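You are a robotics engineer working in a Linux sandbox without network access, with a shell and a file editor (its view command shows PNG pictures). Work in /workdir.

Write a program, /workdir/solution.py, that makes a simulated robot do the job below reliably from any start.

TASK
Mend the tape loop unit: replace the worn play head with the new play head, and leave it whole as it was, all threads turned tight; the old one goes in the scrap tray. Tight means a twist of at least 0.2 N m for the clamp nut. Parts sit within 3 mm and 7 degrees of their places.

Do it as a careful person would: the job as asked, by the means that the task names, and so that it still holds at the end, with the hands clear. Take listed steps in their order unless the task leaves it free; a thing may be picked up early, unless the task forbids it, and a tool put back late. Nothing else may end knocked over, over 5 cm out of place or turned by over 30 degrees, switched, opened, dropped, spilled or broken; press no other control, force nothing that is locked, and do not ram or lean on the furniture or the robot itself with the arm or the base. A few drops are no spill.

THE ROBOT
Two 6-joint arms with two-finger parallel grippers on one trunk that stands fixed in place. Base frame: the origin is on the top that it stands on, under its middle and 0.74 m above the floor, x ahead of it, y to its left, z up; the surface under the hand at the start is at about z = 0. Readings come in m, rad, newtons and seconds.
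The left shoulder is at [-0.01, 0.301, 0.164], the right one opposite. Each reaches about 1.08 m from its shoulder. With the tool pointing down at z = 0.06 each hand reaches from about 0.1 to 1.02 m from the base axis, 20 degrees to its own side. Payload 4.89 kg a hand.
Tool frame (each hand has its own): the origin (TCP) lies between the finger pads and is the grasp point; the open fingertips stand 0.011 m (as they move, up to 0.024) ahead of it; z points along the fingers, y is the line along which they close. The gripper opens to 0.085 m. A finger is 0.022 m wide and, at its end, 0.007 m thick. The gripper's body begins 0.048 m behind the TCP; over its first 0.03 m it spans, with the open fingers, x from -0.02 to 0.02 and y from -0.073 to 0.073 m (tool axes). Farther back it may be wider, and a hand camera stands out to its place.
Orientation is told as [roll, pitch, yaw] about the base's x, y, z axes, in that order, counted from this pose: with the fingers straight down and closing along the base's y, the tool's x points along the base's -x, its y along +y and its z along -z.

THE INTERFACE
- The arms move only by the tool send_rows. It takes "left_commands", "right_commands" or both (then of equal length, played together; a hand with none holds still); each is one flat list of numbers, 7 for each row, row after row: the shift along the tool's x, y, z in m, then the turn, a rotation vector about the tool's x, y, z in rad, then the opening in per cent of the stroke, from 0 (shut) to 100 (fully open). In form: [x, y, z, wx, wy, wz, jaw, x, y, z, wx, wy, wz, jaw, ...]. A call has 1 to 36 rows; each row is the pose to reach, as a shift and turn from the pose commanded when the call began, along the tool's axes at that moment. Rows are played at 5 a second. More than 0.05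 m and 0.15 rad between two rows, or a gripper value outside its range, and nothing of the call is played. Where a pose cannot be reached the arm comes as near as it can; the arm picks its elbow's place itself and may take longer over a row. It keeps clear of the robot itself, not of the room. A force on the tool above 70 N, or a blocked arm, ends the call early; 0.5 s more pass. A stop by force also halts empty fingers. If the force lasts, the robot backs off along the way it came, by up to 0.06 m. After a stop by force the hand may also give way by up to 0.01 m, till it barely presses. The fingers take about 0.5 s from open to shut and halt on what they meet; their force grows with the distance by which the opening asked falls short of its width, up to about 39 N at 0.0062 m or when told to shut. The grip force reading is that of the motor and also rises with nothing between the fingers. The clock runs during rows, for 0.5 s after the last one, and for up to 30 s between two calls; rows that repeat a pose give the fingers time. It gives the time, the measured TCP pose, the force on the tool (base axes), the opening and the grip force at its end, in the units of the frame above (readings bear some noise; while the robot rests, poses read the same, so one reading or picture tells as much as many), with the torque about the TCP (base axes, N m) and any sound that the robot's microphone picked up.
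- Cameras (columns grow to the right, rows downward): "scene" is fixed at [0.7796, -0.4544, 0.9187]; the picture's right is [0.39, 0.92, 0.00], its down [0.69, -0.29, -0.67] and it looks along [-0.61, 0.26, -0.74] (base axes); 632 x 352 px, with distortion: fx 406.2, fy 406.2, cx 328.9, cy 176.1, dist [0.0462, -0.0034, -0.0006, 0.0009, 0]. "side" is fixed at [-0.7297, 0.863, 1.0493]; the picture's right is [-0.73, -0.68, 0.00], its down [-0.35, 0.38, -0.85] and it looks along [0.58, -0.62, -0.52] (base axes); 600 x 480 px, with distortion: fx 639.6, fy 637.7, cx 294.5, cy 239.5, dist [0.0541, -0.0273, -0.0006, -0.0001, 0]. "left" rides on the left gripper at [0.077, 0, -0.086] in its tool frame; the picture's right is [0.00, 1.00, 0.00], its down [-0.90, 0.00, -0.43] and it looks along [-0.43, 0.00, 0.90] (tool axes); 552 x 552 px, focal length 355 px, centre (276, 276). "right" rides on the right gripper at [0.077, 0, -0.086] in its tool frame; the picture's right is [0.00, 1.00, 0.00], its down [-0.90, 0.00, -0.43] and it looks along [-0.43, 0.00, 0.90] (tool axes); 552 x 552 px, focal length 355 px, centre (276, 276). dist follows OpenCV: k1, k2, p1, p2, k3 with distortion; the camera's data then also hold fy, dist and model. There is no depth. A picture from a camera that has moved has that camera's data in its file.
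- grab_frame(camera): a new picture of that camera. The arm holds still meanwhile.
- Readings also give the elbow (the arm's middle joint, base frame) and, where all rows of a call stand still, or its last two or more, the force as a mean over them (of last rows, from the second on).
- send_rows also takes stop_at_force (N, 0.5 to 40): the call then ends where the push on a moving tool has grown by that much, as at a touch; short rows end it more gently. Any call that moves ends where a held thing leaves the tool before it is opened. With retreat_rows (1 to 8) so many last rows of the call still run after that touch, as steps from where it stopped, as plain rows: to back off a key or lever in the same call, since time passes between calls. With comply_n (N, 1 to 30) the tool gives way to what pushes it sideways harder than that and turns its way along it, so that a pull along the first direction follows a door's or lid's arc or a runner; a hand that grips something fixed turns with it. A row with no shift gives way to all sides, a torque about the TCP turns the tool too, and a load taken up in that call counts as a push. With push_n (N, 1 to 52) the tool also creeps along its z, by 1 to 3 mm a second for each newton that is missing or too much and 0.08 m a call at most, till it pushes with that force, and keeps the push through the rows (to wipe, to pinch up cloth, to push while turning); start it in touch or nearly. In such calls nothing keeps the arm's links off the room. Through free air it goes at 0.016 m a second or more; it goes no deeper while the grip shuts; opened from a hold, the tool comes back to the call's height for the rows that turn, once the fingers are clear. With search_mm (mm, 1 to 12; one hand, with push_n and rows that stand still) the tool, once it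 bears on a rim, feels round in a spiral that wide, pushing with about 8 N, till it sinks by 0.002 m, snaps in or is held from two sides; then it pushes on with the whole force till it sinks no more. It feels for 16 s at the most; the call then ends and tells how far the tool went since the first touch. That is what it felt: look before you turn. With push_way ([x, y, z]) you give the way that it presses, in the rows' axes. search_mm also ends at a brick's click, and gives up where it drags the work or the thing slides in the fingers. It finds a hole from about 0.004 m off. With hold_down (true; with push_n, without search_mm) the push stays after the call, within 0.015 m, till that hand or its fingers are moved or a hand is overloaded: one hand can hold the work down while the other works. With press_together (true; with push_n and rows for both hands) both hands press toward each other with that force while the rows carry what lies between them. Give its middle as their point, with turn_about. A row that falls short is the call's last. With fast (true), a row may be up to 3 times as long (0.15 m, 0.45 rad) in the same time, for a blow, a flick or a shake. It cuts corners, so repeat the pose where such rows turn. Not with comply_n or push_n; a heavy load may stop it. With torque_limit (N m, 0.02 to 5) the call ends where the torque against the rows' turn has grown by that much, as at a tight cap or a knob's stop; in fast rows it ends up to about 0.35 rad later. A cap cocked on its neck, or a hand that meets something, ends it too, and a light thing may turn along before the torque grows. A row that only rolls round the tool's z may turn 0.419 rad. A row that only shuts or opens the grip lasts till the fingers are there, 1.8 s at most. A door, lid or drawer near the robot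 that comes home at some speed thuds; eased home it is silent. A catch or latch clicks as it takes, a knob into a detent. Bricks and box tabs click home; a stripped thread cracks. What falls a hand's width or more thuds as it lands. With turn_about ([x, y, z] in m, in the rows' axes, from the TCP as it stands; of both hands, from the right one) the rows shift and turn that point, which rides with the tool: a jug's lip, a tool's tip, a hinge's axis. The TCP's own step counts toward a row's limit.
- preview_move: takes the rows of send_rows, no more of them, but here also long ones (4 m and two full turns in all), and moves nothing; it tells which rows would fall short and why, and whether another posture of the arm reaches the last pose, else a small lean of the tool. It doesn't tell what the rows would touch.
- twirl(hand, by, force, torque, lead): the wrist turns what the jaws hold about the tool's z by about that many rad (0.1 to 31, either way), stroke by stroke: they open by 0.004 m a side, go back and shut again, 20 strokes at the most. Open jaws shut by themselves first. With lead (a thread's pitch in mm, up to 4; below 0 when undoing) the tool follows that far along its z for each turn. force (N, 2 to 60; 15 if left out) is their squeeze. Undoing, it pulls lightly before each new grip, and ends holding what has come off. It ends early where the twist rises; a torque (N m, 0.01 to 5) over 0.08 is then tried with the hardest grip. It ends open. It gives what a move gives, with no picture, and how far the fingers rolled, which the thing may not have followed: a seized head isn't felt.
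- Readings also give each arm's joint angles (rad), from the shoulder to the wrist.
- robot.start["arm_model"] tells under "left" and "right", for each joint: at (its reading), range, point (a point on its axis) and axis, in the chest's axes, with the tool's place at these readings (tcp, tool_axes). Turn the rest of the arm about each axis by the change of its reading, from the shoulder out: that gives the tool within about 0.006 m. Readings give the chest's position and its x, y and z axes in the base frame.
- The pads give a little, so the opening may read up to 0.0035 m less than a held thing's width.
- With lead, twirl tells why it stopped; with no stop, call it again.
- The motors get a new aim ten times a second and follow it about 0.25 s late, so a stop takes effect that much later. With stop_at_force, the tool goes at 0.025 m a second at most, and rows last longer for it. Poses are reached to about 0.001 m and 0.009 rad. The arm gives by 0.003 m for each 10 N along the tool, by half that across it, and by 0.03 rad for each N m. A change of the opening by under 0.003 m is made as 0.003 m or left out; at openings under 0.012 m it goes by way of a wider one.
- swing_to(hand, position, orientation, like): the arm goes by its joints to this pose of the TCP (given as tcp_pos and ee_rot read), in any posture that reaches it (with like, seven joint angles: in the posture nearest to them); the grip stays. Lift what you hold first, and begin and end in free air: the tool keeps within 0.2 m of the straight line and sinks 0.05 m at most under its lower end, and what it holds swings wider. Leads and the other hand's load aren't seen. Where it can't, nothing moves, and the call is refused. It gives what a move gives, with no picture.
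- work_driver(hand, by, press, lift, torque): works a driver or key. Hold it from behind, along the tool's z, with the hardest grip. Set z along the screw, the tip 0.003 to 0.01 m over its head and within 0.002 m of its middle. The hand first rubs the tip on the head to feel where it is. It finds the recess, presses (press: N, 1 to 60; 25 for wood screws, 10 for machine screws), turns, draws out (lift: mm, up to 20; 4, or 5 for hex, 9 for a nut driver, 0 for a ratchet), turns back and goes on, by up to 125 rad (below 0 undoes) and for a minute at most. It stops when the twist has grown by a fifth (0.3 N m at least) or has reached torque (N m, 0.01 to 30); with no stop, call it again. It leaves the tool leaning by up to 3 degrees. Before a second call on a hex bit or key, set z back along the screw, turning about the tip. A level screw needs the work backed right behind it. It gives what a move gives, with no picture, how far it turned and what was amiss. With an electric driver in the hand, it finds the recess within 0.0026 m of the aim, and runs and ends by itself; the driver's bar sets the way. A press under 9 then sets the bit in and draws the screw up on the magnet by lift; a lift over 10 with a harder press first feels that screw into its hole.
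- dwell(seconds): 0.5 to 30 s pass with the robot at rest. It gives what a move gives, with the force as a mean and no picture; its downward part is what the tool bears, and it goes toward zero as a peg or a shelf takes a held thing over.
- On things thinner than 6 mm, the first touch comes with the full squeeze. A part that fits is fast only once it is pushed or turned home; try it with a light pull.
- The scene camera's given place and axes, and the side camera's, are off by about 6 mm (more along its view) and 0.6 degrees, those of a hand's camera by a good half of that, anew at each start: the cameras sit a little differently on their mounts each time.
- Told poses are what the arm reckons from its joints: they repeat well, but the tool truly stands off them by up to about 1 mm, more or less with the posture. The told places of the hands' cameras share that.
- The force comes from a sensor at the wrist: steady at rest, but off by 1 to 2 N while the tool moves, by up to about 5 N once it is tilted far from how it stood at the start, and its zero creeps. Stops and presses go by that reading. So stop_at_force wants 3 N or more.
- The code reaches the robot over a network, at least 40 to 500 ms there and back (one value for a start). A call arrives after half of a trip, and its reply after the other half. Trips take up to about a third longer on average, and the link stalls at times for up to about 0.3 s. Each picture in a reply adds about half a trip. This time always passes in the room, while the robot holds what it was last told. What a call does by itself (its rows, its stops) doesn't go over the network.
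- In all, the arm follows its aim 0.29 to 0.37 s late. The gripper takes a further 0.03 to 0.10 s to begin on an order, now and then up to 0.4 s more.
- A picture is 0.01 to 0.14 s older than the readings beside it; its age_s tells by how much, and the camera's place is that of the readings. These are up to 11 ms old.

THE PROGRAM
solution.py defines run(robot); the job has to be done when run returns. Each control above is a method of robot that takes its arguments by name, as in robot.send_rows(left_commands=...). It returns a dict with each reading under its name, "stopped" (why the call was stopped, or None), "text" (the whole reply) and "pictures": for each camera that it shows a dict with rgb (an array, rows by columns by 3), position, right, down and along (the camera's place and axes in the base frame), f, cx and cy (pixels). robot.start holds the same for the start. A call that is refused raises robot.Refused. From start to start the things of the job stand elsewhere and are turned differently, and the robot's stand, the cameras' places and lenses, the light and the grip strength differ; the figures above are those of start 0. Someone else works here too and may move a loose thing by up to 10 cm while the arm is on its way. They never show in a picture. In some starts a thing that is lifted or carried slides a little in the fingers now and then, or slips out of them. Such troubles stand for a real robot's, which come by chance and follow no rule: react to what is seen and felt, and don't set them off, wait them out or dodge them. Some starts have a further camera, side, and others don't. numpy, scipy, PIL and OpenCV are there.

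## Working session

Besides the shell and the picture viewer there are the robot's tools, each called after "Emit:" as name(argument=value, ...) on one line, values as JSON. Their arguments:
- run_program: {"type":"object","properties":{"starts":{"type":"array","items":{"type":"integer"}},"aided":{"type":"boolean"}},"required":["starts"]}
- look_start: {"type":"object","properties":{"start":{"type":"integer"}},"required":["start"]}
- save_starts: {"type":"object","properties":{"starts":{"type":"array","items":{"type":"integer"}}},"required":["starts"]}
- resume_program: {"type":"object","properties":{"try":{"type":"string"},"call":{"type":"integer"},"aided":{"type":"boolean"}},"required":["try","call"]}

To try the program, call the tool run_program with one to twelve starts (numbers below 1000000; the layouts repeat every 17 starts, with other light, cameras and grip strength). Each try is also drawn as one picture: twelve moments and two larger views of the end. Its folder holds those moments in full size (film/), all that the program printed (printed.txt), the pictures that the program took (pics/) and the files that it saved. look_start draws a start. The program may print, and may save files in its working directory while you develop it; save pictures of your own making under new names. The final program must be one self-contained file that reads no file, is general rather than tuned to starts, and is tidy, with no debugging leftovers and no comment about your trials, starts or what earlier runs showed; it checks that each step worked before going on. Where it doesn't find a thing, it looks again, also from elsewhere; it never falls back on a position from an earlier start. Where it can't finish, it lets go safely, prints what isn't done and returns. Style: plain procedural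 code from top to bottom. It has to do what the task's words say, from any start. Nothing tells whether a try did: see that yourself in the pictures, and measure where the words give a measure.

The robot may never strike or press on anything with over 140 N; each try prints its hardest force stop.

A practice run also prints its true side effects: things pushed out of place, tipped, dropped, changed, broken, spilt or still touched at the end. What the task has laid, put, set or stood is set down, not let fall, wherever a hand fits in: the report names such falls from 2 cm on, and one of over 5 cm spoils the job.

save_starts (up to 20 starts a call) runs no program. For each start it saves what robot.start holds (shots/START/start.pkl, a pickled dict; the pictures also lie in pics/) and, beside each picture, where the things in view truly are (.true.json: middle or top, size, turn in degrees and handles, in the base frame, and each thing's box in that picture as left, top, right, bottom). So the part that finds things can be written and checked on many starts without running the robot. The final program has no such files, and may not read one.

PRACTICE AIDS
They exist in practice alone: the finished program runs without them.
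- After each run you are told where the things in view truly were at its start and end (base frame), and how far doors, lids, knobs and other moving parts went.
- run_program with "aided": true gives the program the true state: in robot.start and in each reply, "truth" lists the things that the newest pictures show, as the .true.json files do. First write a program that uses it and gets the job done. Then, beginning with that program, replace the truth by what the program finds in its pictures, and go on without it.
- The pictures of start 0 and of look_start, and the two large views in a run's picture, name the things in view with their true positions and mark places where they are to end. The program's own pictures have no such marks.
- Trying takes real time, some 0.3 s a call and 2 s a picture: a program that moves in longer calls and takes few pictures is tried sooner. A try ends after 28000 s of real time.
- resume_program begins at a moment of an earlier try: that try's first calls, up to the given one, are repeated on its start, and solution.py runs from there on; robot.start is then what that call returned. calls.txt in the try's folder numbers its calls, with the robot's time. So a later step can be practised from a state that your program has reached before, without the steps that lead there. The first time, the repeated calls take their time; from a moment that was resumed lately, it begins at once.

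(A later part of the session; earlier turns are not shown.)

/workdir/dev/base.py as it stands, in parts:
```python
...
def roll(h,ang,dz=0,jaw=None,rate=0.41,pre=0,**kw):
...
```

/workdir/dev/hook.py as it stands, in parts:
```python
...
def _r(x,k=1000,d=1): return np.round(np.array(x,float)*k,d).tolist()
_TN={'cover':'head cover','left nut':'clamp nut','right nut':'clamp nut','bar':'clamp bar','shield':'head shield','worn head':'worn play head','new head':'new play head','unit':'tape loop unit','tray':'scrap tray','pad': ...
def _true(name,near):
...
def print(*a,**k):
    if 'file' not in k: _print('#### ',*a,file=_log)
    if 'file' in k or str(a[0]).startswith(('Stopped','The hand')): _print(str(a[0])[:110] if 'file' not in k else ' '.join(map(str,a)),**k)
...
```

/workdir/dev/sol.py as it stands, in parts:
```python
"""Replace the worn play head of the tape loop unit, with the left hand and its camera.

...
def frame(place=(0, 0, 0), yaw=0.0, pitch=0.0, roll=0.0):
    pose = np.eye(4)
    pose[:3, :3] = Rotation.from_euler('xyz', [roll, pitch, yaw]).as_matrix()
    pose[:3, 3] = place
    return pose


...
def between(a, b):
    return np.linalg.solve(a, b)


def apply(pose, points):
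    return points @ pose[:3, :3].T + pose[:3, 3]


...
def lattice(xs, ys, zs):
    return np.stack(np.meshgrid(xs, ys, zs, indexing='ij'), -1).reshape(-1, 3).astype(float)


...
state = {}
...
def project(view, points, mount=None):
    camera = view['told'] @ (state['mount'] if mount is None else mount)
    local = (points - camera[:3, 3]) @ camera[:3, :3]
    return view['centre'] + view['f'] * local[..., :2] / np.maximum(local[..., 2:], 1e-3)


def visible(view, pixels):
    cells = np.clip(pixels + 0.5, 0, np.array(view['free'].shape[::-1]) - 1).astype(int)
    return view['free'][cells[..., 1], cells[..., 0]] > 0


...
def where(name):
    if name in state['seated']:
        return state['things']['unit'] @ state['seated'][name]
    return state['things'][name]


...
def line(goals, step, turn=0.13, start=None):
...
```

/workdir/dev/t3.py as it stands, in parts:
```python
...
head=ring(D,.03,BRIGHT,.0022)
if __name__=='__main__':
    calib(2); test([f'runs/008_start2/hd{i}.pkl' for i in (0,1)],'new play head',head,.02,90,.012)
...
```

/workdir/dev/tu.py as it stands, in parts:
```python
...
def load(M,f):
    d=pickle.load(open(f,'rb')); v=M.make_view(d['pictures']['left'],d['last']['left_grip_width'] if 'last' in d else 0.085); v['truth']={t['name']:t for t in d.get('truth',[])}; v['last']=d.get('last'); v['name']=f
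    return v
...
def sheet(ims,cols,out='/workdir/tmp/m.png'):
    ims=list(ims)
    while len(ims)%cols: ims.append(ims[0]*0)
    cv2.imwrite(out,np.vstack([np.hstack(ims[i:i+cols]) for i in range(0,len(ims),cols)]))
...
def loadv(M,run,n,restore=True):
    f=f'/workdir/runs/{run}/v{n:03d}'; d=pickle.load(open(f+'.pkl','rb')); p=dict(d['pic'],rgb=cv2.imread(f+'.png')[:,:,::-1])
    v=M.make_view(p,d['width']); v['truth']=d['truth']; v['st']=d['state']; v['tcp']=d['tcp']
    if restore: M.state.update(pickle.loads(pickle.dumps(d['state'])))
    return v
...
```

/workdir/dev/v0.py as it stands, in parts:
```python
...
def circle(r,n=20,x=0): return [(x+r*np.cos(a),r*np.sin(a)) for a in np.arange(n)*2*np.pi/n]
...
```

View /workdir/tmp/m.png

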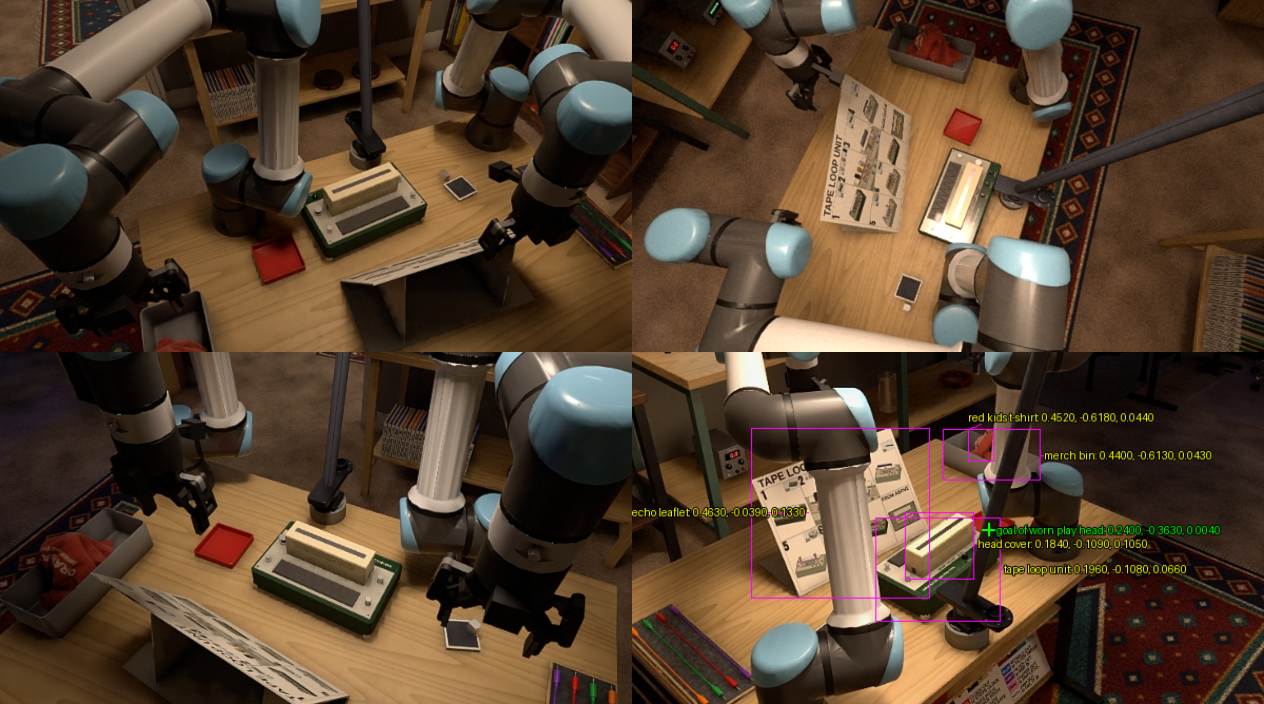

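```bash
cd /workdir/dev; cat > chg.py <<'E'
from tu import *
import sol as M
from sol import *
T=pickle.load(open('../tmp/trials.pkl','rb'))
def change(view,ref):
    h,w=view['free'].shape
    # homography by a level plane
    camera=view['told']@state['mount']
    pts=camera[:3,3]+0.3*camera[:3,2]; pts=lattice(pts[0]+np.array([-.1,.1]),pts[1]+np.array([-.1,.1]),[0.06])
    H=cv2.getPerspectiveTransform(project(ref,pts).astype('f4'),project(view,pts).astype('f4'))
    old=cv2.warpPerspective(ref['tone'],H,(w,h),borderMode=cv2.BORDER_REPLICATE)
    new=view['tone']-np.median((view['tone']-old)[view['free']>0],axis=0)
    k=np.ones((3,3))
    d=np.maximum(new-cv2.dilate(old,k),0)+np.minimum(new-cv2.erode(old,k),0)
    return d,H
if __name__=='__main__':
    ims=[]
    for i in map(int,sys.argv[1:]):
        t=T[i]
        for a,b in zip(t['ref'],t['after']):
            r=loadv(M,t['run'],a); v=loadv(M,t['run'],b)
            d,H=change(v,r)
            im=np.dstack([np.hypot(d[...,1],d[...,2]*1.5)*5,np.maximum(d[...,0],0)*2.5,np.maximum(-d[...,0],0)*2])
            im=(255*np.clip(im,0,1)*(v['free'][...,None]>0)).astype(np.uint8)[::-1,::-1]
            g=(255*(v['rgb'][::-1,::-1,::-1]/255)**.7).astype(np.uint8)
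            im=cv2.resize(cv2.addWeighted(np.ascontiguousarray(im),1,np.ascontiguousarray(g),.25,0),(276,276),interpolation=cv2.INTER_AREA); cv2.putText(im,str(i)+' %.1f'%np.abs(cv2.perspectiveTransform(np.array([[[276,276.]]]),H)-276).max(),(3,14),0,.45,(255,255,0),1); ims.append(im)
    sheet(ims,8)
E
python3 chg.py 0 2 4 8 14 15 19 21 38 39
```

```text
(no output)
```

View /workdir/tmp/m.png

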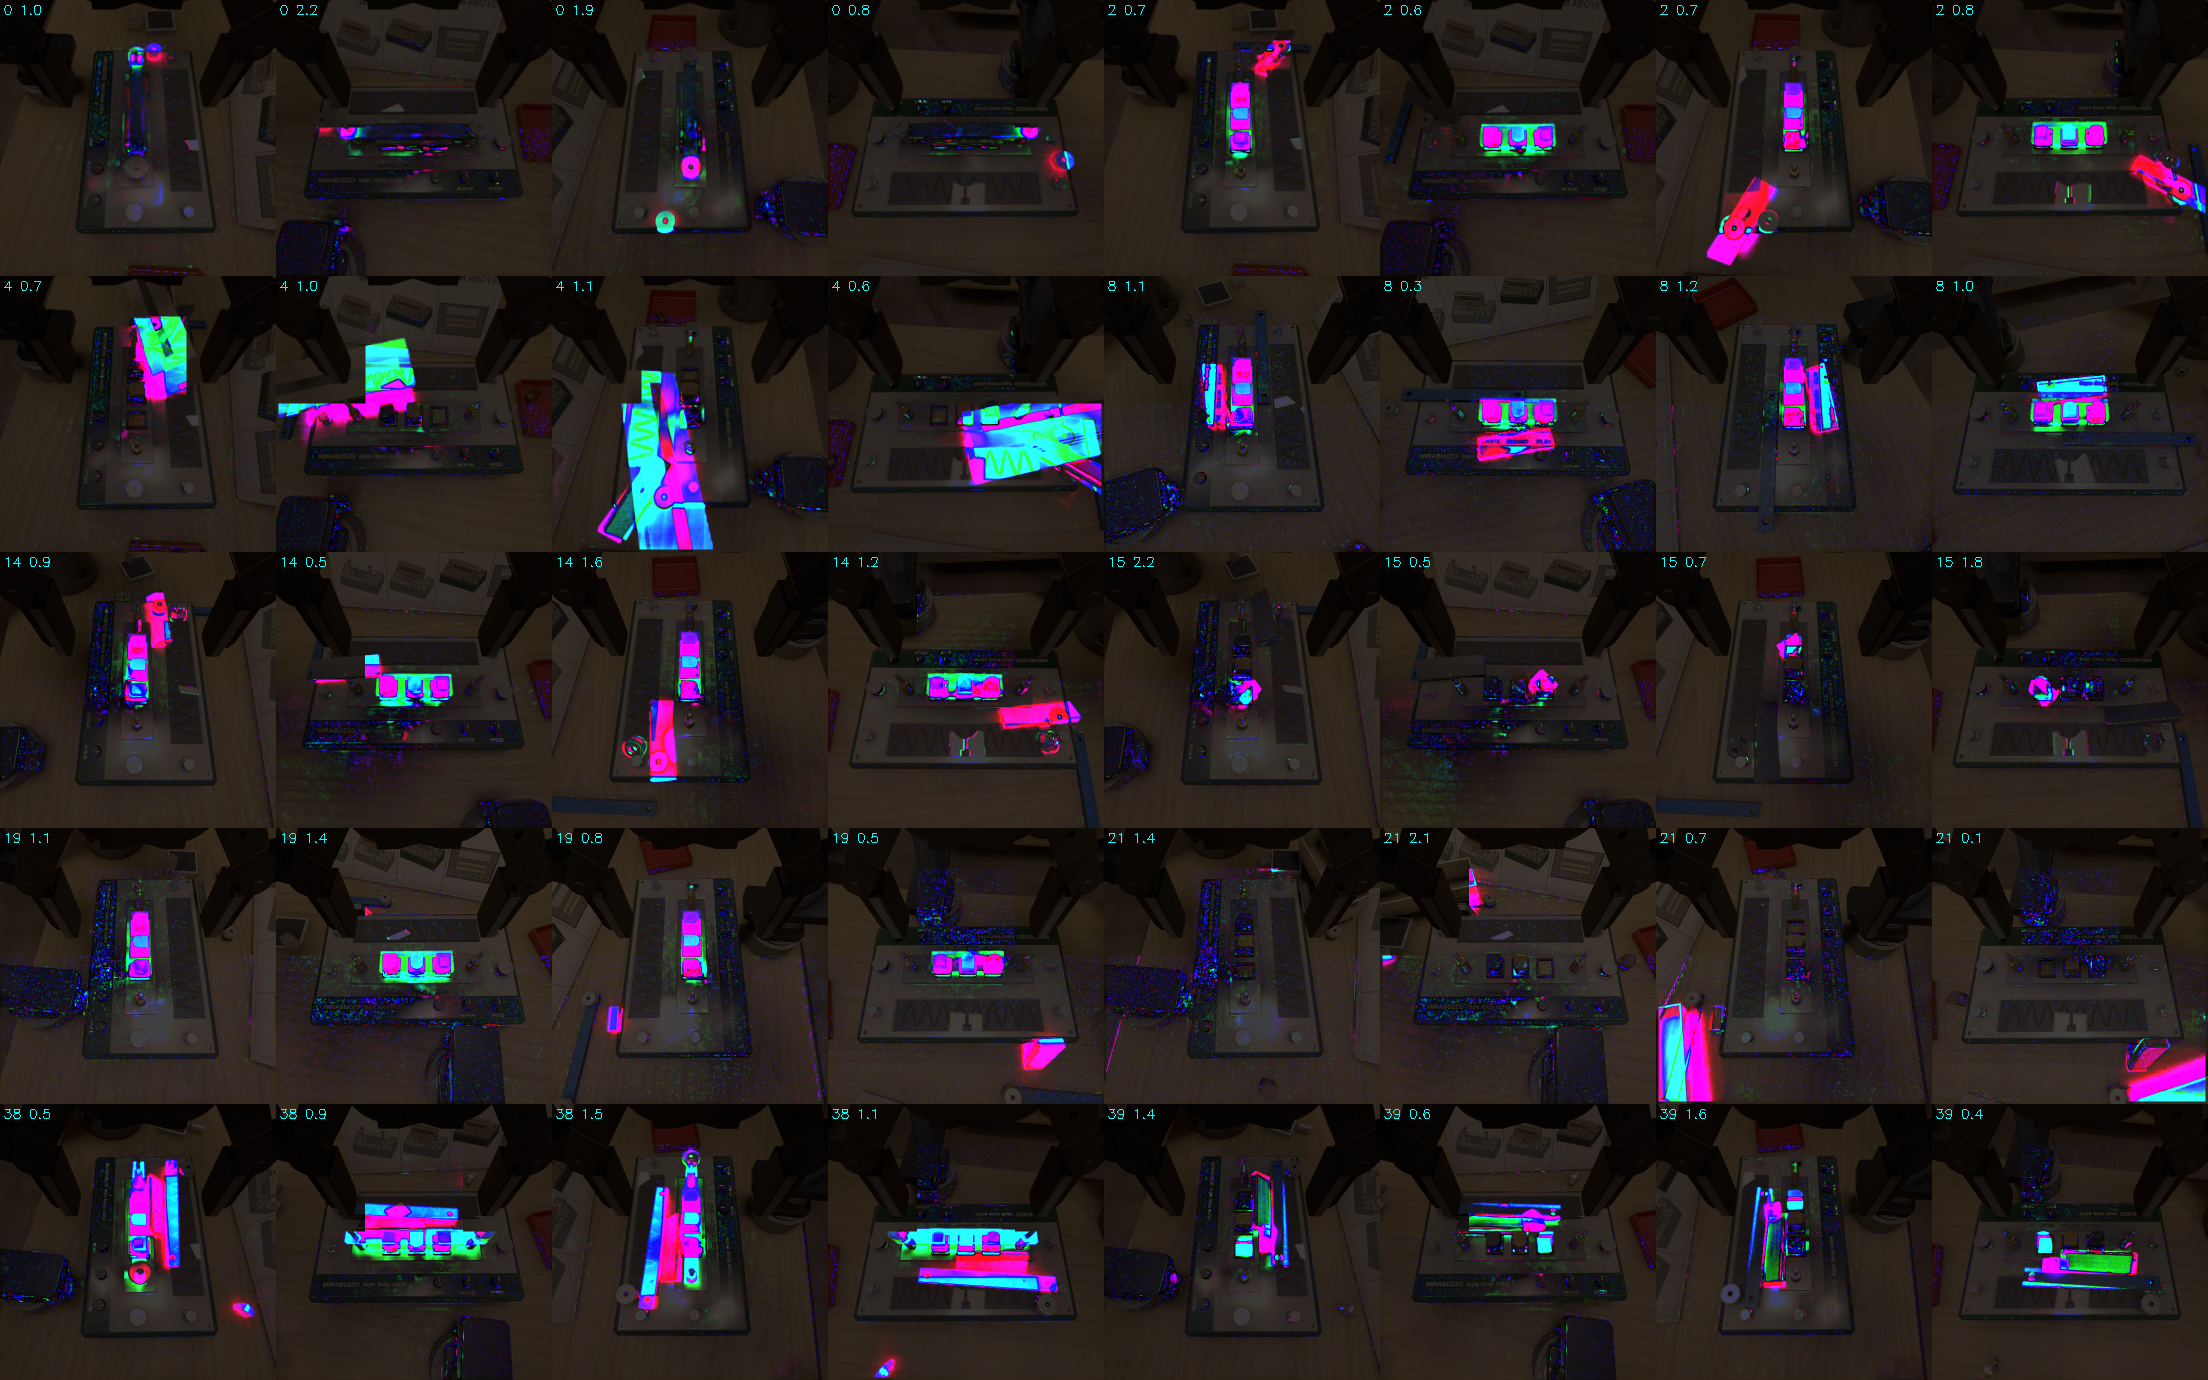

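```bash
cd /workdir/dev; cat > sil.py <<'E'
from tu import *
import sol as M
from sol import *
T=pickle.load(open('../tmp/trials.pkl','rb'))
def changes(view,old,ignore):
    """Votes for each pixel, from -0.4 where it's as in an older picture from the same place to 1 where it differs."""
    camera=view['told']
    anchors=lattice([-.1,.1],[-.1,.1],[0.06])+(camera[:3,3]+0.3*camera[:3,2])*[1,1,0]
    warp=cv2.getPerspectiveTransform(project(old,anchors).astype('f4'),project(view,anchors).astype('f4'))
    before,now=[np.log(cv2.GaussianBlur(rgb,(0,0),1.0)+20) for rgb in (cv2.warpPerspective(old['rgb'],warp,view['free'].shape[::-1],borderMode=cv2.BORDER_REPLICATE),view['rgb'])]
    now-=np.median((now-before)[view['free']>0],axis=0)
    step=now-np.clip(now,cv2.erode(before,np.ones((3,3))),cv2.dilate(before,np.ones((3,3))))
    amount=np.maximum(np.ptp(step,axis=2)/0.1,np.maximum(step.mean(2)/0.2,-step.mean(2)/0.45))
    free=view['free'].copy()
    for corners in ignore:
        hullp=cv2.convexHull(project(view,corners).clip(-5000,5000).astype(np.int32))
        cv2.fillConvexPoly(free,hullp,0); cv2.polylines(free,[hullp],True,0,5)
    return (np.clip(1.8*amount-0.8,-0.4,1)*free).astype('f4')
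def lookup(image,pixels):
    cells=np.clip(pixels+0.5,0,image.shape[0]-1).astype(int)
    return image[cells[...,1],cells[...,0]]
def silhouette(views,votes,half,centre,radius,rng):
    spacing=np.sqrt(4*np.sum(half*np.roll(half,1))/100)
    counts=np.maximum(2,np.round(2*half/spacing)).astype(int)
    axes=[(np.arange(n)*2+1)/n-1 for n in counts]
    faces=[lattice(*[[1] if k==a else axes[k] for k in range(3)]) for a in range(3)]
    points=np.vstack(faces)*half
    areas=np.vstack([np.tile(np.eye(3)[a]*np.prod(half)/half[a]/len(f),(len(f),1)) for a,f in enumerate(faces)])
    def soften(size):
        return [cv2.GaussianBlur(w,(0,0),size*v['f']/np.linalg.norm(v['told'][:3,3]-centre*[1,1,0]-[0,0,.05])) for v,w in zip(views,votes)]
    def score(maps,places,turns):
        total=0; mats=turns.as_matrix()
        for view,image in zip(views,maps):
            toward=np.einsum('nij,ni->nj',mats,view['told'][:3,3]-places)
            toward/=np.linalg.norm(toward,axis=1,keepdims=True)
            spots=places[:,None]+(points*np.sign(toward)[:,None])@mats.transpose(0,2,1)
            total=total+np.sum(lookup(image,project(view,spots))*(np.abs(toward)@areas.T),1)
        sunk=np.maximum(0,np.abs(mats[:,2])@half-places[:,2])
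        return total/np.linalg.norm(areas.sum(0))-100*sunk
    places=rng.uniform([-radius,-radius,half.min()],[radius,radius,0.18],(200000,3))+centre*[1,1,0]
    maps=soften(half.min()/2)
    places=places[np.argsort(-sum(lookup(m,project(v,places)) for v,m in zip(views,maps)))[:1500]]
    turns=Rotation.random(len(places),rng)
    for keep,size in ((400,1.5),(150,1),(60,.5),(30,.3),(30,.15)):
        maps=soften(spacing*max(size,.45)); best=score(maps,places,turns)
        order=np.argsort(-best)[:keep]; places,turns,best=places[order],turns[order],best[order]
        for _ in range(25):
            scale=size*spacing*rng.uniform(0,1.5,(keep,1))
            shifted=places+turns.apply(rng.normal(size=(keep,3))*scale*np.sqrt(half/np.median(half))*.6)
            turned=turns*Rotation.from_rotvec(rng.normal(size=(keep,3))*scale/np.hypot(np.roll(half,1),np.roll(half,2)))
            tried=score(maps,shifted,turned); better=(tried>best)[:,None]
            places=np.where(better,shifted,places); turns=Rotation.from_quat(np.where(better,turned.as_quat(),turns.as_quat())); best=np.maximum(best,tried)
    k=np.argmax(best); pose=frame(places[k]); pose[:3,:3]=turns[k].as_matrix()
    return pose,best[k]
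HALF={'cover':(.0985,.026,.0325),'nut':(.0115,.0115,.0065),'bar':(.089,.009,.0045),'shield':(.0485,.0145,.0055),'head':(.011,.009,.015)}
TN={'cover':'head cover','nut':'clamp nut','bar':'clamp bar','shield':'head shield','head':'worn play head'}
CORN=lattice([-1,1],[-1,1],[-1,1])
if __name__=='__main__':
    ims=[]
    for i in map(int,sys.argv[1:]):
        t=T[i]; kind=t['name'].split()[-1]; half=np.array(HALF[kind])
        refs=[loadv(M,t['run'],a) for a in t['ref']]; old=where(t['name']).copy()
        vs=[loadv(M,t['run'],b) for b in t['after']]
        t0=time.time()
        votes=[changes(v,r,[apply(old,CORN*half+[0,0,half[2]])]) for v,r in zip(vs,refs)]
        pose,q=silhouette(vs,votes,half,state['stood'],.15,np.random.default_rng(0))
        tr=[x for v in vs for x in v['truth'] if x['name']==TN[kind]]
        tr=min(tr,key=lambda x:np.linalg.norm(x['centre']-pose[:3,3])) if tr else None
        print(i,kind,'q %.2f'%q,'tilt %.0f'%np.degrees(np.arccos(abs(pose[2,2]))),tr and ((pose[:3,3]-tr['centre'])*1000).round(),tr and tr['tilt'],'%.1fs'%(time.time()-t0))
        for v,w in list(zip(vs,votes))[2:]:
            im=np.ascontiguousarray((255*(v['rgb'][:,:,::-1]/255)**.7).astype(np.uint8)); im[...,2]=np.clip(im[...,2]+60*np.maximum(w,0),0,255)
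            c=project(v,apply(pose,CORN*half)); m=c.mean(0); s=max(np.ptp(c,axis=0).max()*.75,45); A=np.array([[-110/s,0,110+110/s*m[0]],[0,-110/s,110+110/s*m[1]]]); im=cv2.warpAffine(im,A,(220,220)); c=(c@A[:,:2].T+A[:,2]).astype(int)
            for a in range(8):
                for b in range(a):
                    if np.sum(CORN[a]!=CORN[b])==1: cv2.line(im,tuple(map(int,c[a])),tuple(map(int,c[b])),(0,255,0),1)
            cv2.putText(im,str(i),(3,14),0,.45,(255,255,0),1); ims.append(im)
    sheet(ims,8)
E
python3 sil.py 0 1 2 3 4 5 6 7 8 9 10 11 12 13 14 15 16 17 19 20 21 22 26 28 30 35 38 39 40 42 43 45
```

```text
0 nut q 1.58 tilt 69 [ 2.  3. -5.] 0 0.8s
1 nut q 1.82 tilt 63 [ 1.  3. -4.] 0 0.8s
2 shield q 1.97 tilt 4 [  1.   3. -10.] 30 0.8s
3 head q 1.03 tilt 82 [ 0. 13.  8.] 90 1.0s
4 cover q 2.56 tilt 59 [  6.  11. -75.] 26 1.0s
5 nut q 0.07 tilt 76 [ 0. -1.  2.] 0 0.7s
6 nut q 1.36 tilt 5 [-1. -3.  1.] 0 0.7s
7 bar q 2.61 tilt 25 [ 1.  1. -2.] 0 0.9s
8 shield q 2.83 tilt 0 [-1.  1. -2.] 165 0.8s
9 head q 1.22 tilt 86 [-2. -0. -6.] 68 0.8s
10 cover q 1.66 tilt 82 [ 6.  1. 10.] 90 0.9s
11 nut q 1.88 tilt 62 [-0.  2. -4.] 0 0.7s
12 nut q 1.63 tilt 66 [ 0.  3. -9.] 148 0.7s
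13 bar q 1.30 tilt 3 [-4.  1.  4.] 180 0.9s
14 shield q 2.62 tilt 4 [ 0.  2. -8.] 29 0.7s
15 head q 0.77 tilt 87 [ 1.  0. -5.] 97 0.8s
16 cover q 1.34 tilt 81 [5. 6. 2.] 90 0.9s
17 nut q 0.13 tilt 74 [-2. -2.  2.] 0 0.7s
19 shield q 0.64 tilt 59 [-1. -3. -1.] 66 0.7s
20 head q 2.01 tilt 10 [-1.  1.  2.] 180 0.8s
21 cover q 1.31 tilt 83 [  5.   5. -19.] 158 0.8s
22 nut q 0.29 tilt 74 [ 26. 155. -37.] 0 0.7s
26 nut q 0.11 tilt 76 [-1. -2.  6.] 0 0.7s
28 bar q 2.75 tilt 6 [-0. -1. -5.] 0 1.0s
30 cover q 1.36 tilt 78 [ 7.  8. -8.] 167 0.9s
35 nut q 1.65 tilt 59 [ 1.  1. -5.] 0 0.7s
38 shield q 3.70 tilt 2 [18. -5. -0.] 40 0.7s
39 head q 3.38 tilt 82 [ 1.  2. -2.] 44 0.8s
40 cover q 1.82 tilt 80 [6. 1. 2.] 180 0.8s
42 nut q 2.35 tilt 52 [ 0. -1. -6.] 150 0.7s
43 bar q 2.85 tilt 12 None None 0.8s
45 cover q 2.68 tilt 47 None None 1.0s
```

View /workdir/tmp/m.png

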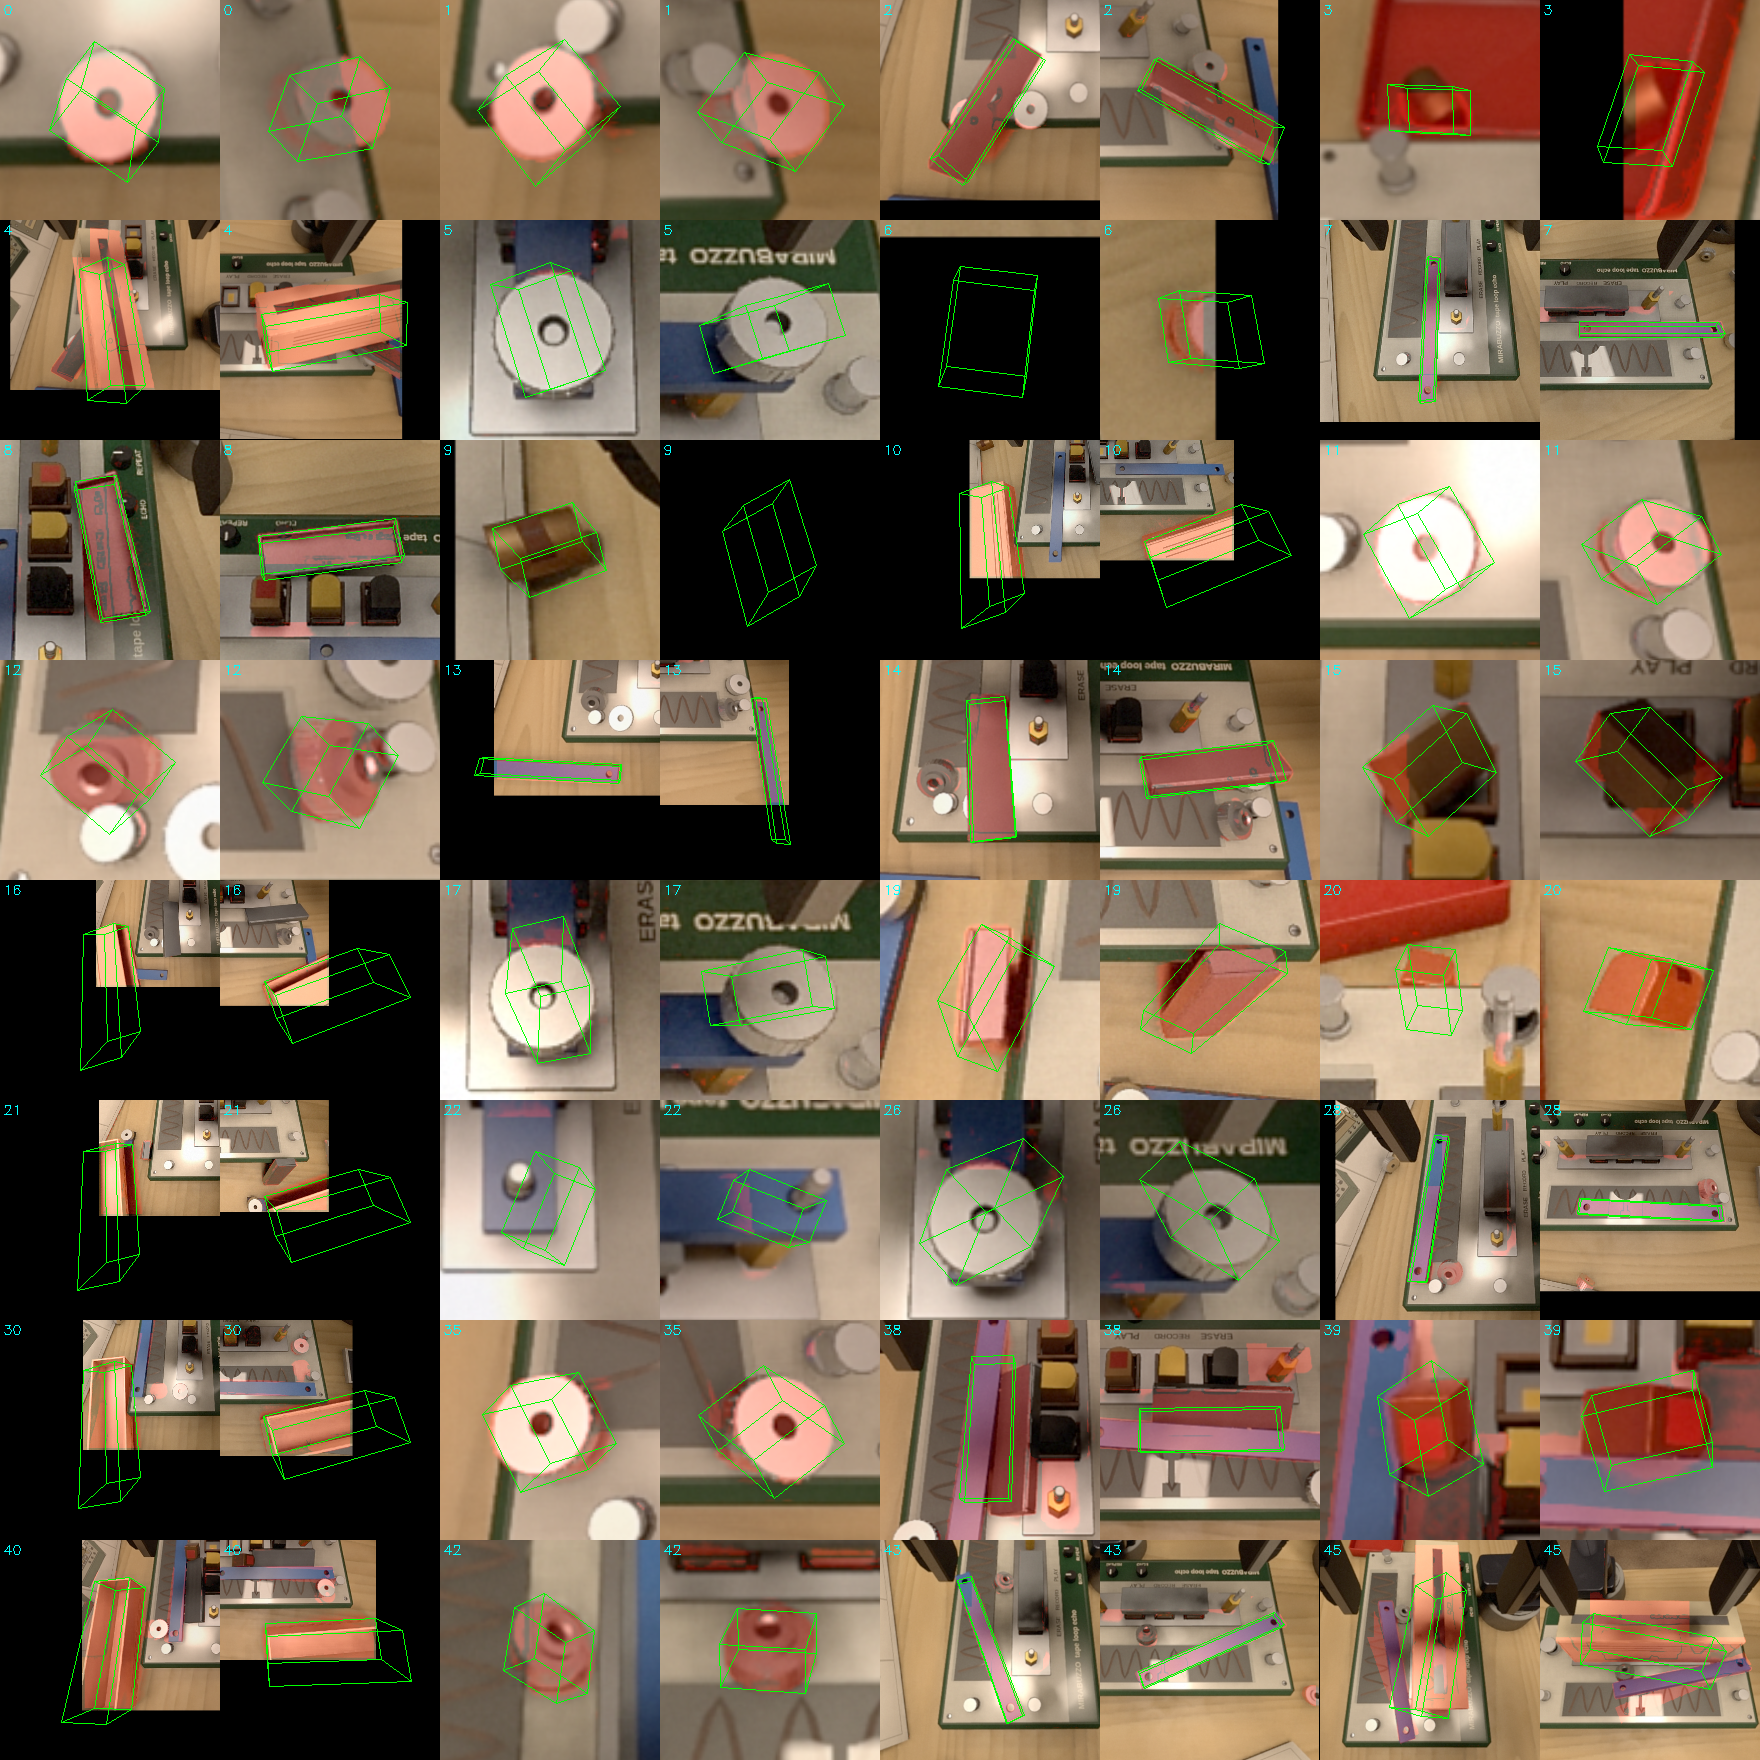

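```bash
cd /workdir/dev; cat > t12.py <<'E'
from tu import *
import sol as M
from sol import *
def rect(v,z,res=.00032,hx=.16,y0=-.09,y1=.11):
    X,Y=np.meshgrid(np.arange(-hx,hx,res),np.arange(y1,y0,-res)); P=apply(where('unit'),np.dstack([X,Y,X*0+z]))
    uv=project(v,P).astype('f4'); im=cv2.remap(v['rgb'][:,:,::-1].copy(),uv[...,0],uv[...,1],cv2.INTER_CUBIC); im=(255*(im.clip(0,255)/255.)**.6).astype(np.uint8)
    for x in np.arange(-hx,hx,.02):
        for y in np.arange(-.08,.11,.02): cv2.circle(im,(round((x+hx)/res),round((y1-y)/res)),1,(0,255,255),-1)
        cv2.putText(im,'%d'%round(x*1000),(round((x+hx)/res)-10,12),0,.35,(255,255,0))
    for y in np.arange(-.08,.11,.02): cv2.putText(im,'%d'%round(y*1000),(2,round((y1-y)/res)+4),0,.35,(255,255,0))
    return im
ims=[rect(loadv(M,'021_start13',n),z) for n,z in ((51,.072),(53,.072),(50,.09),(52,.09))]
sheet(ims,2)
E
python3 t12.py
```

```text
(no output)
```

View /workdir/tmp/m.png

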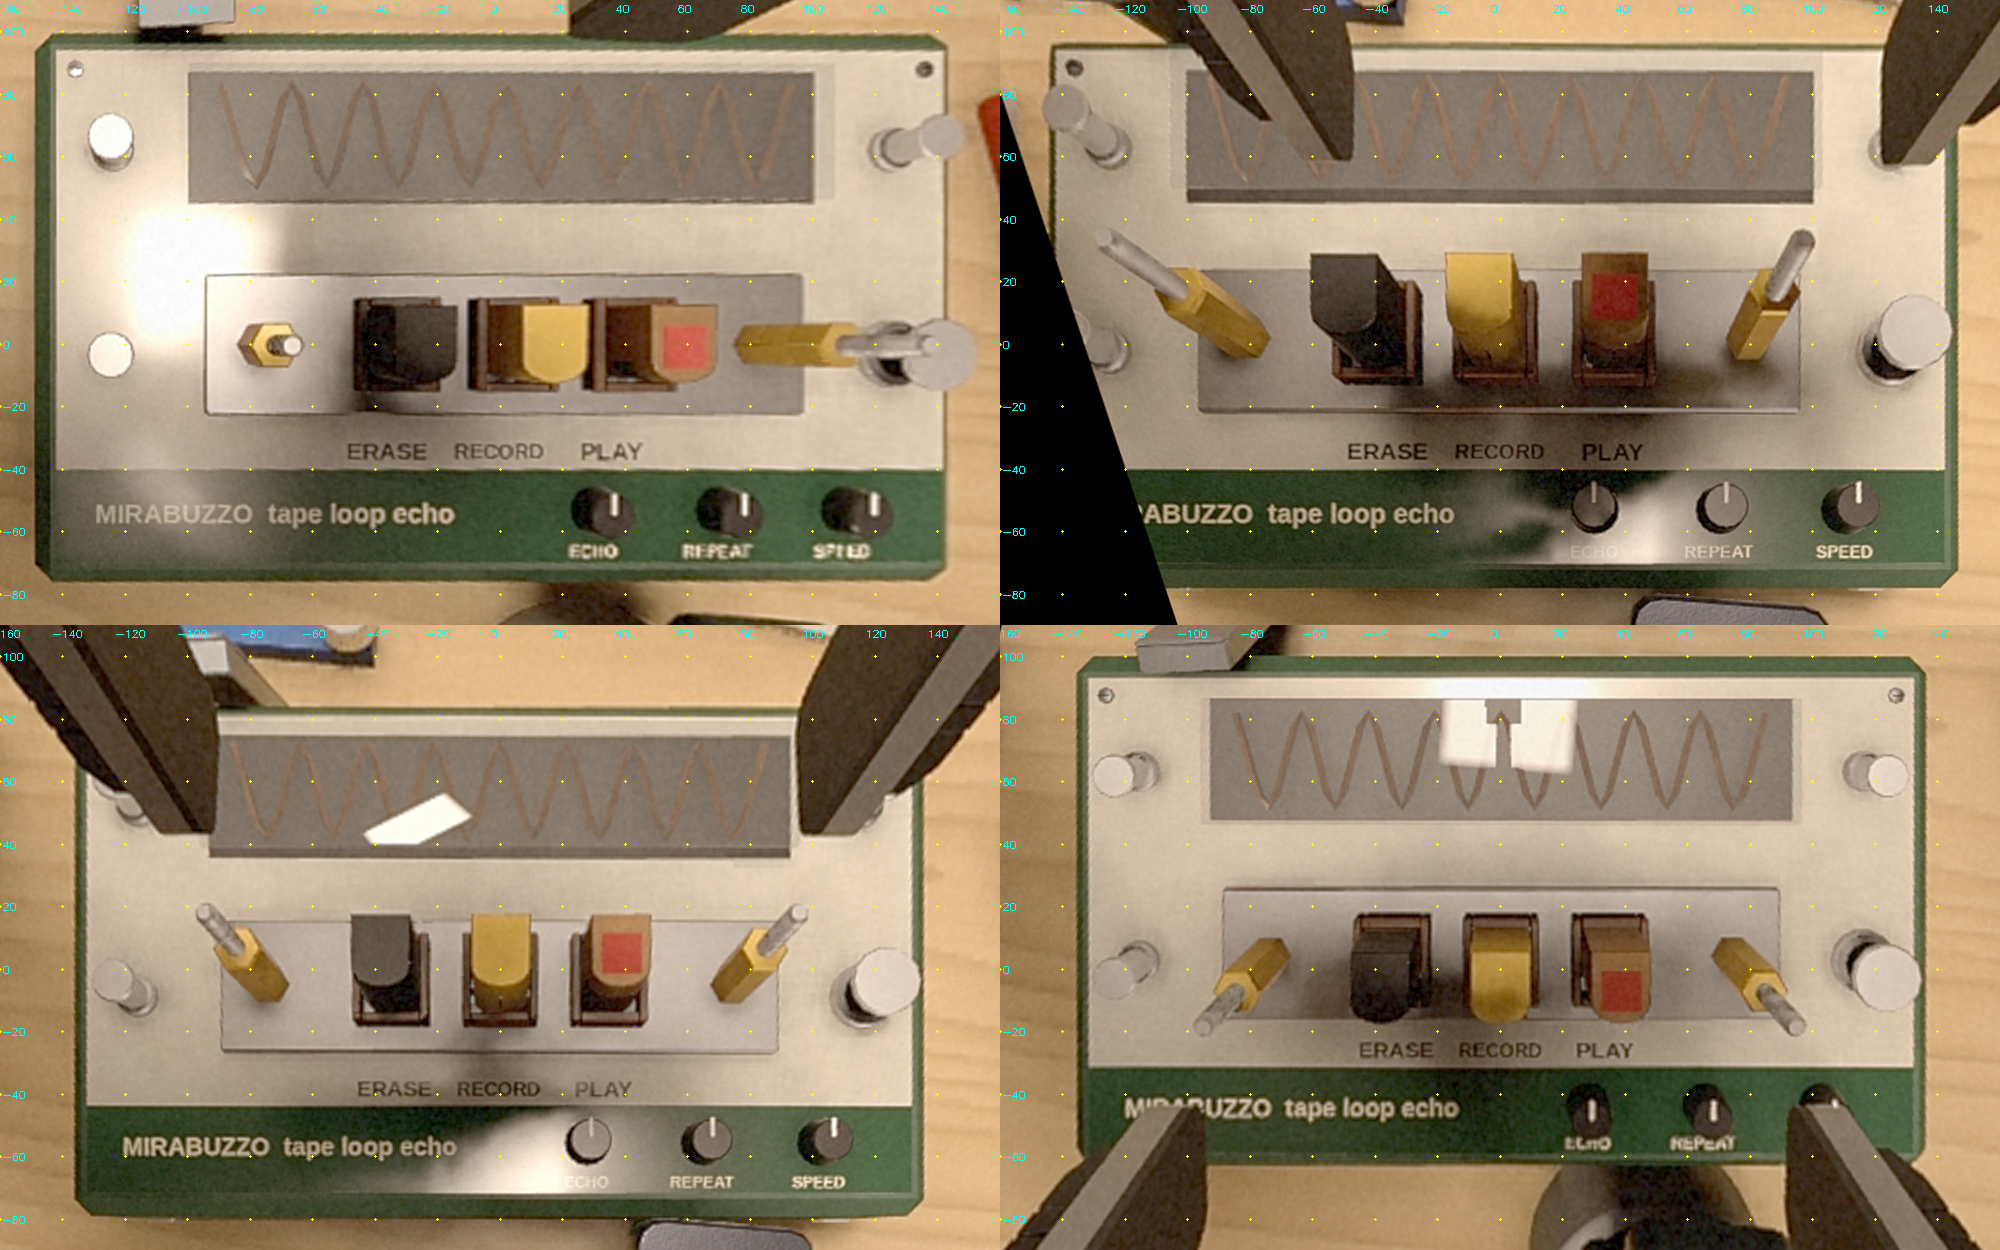

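```bash
cd /workdir/dev; cat > t13.py <<'E'
from tu import *
import sol as M
from sol import *
def rect(v,Tf,z,hx,hy,res,step):
    X,Y=np.meshgrid(np.arange(-hx,hx,res),np.arange(hy,-hy,-res)); P=apply(Tf,np.dstack([X,Y,X*0+z]))
    uv=project(v,P).astype('f4'); im=cv2.remap(v['rgb'][:,:,::-1].copy(),uv[...,0],uv[...,1],cv2.INTER_CUBIC); im=(255*(im.clip(0,255)/np.percentile(im,99.5)).clip(0,1)**.7).astype(np.uint8)
    for x in np.arange(-hx,hx,step):
        for y in np.arange(-hy,hy,step): cv2.circle(im,(round((x+hx)/res),round((hy-y)/res)),1,(0,255,255),-1)
    return im
def tr(v,name,sel=lambda t:True):
    t=[t for t in v['truth'] if t['name']==name and sel(t)][0]; print(t['centre'],t['yaw'],t['tilt'],t['foot_top_z']); return frame([*t['centre'][:2],0],np.radians(t['yaw']))
v=loadv(M,'021_start10',78); a=rect(v,tr(v,'head cover'),.052,.12,.05,.0004,.01)
v=loadv(M,'021_start7',84); b=rect(v,tr(v,'head cover'),.065,.12,.05,.0004,.01)
ims=[]
for run,n in (('021_start7',51),('021_start7',53),('021_start4',41),('021_start4',34),('021_start10',79),('021_start10',80)):
    v=loadv(M,run,n)
    try: ims.append(rect(v,tr(v,'clamp nut',lambda t:t['tilt']>60),.0125,.02,.02,.0002,.005))
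    except IndexError: ims.append(np.zeros((200,200,3),np.uint8))
cv2.imwrite('../tmp/m.png',np.vstack([np.hstack([a,b]),np.hstack(ims)]))
E
python3 t13.py
```

```text
[0.38, 0.181, 0.026] -92.0 90 [0.0, 0.052]
[0.302, 0.222, 0.033] -79.0 180 [0.0, 0.065]
[0.248, 0.239, 0.083] 129.0 155 [0.07, 0.096]
```

View /workdir/tmp/m.png

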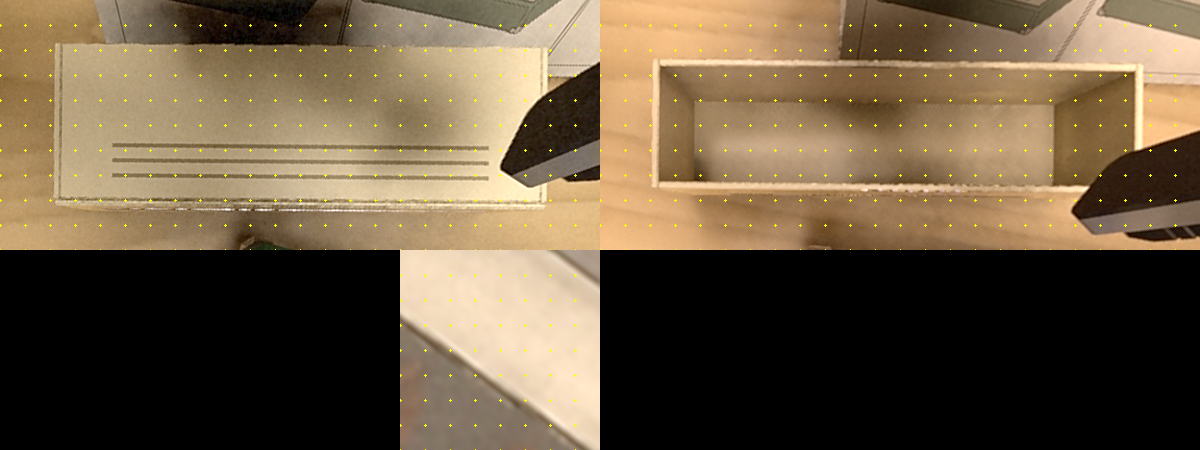

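```bash
cd /workdir/dev; cat >> t13.py <<'E'
ims=[]
for run,c,yaw,ns in (('021_start7',(.346,-.008),147,range(32,87)),('021_start4',(.386,.08),62,range(29,73)),('021_start10',(.146,.339),45,range(29,81))):
    cand=[]
    for n in ns:
        v=loadv(M,run,n); p=np.array([*c,.013]); uv=project(v,p)
        if visible(v,uv[None])[0]: cand.append((np.linalg.norm(v['told'][:3,3]-p),n,v))
    cand.sort(key=lambda x:x[0]); last=[]
    for d,n,v in cand:
        if len(last)<4 and all(np.linalg.norm(v['told'][:3,3]-l)>.04 for l in last):
            last.append(v['told'][:3,3]); im=rect(v,frame([*c,0],np.radians(yaw)),.0125,.02,.02,.0002,.005); cv2.putText(im,'%d %s'%(n,(between(frame([*c,0],np.radians(yaw)),v['told'])[:3,3]*100).round()),(2,12),0,.4,(255,255,0)); ims.append(im)
sheet(ims,6)
E
python3 t13.py >/dev/null
```

```text
(no output)
```

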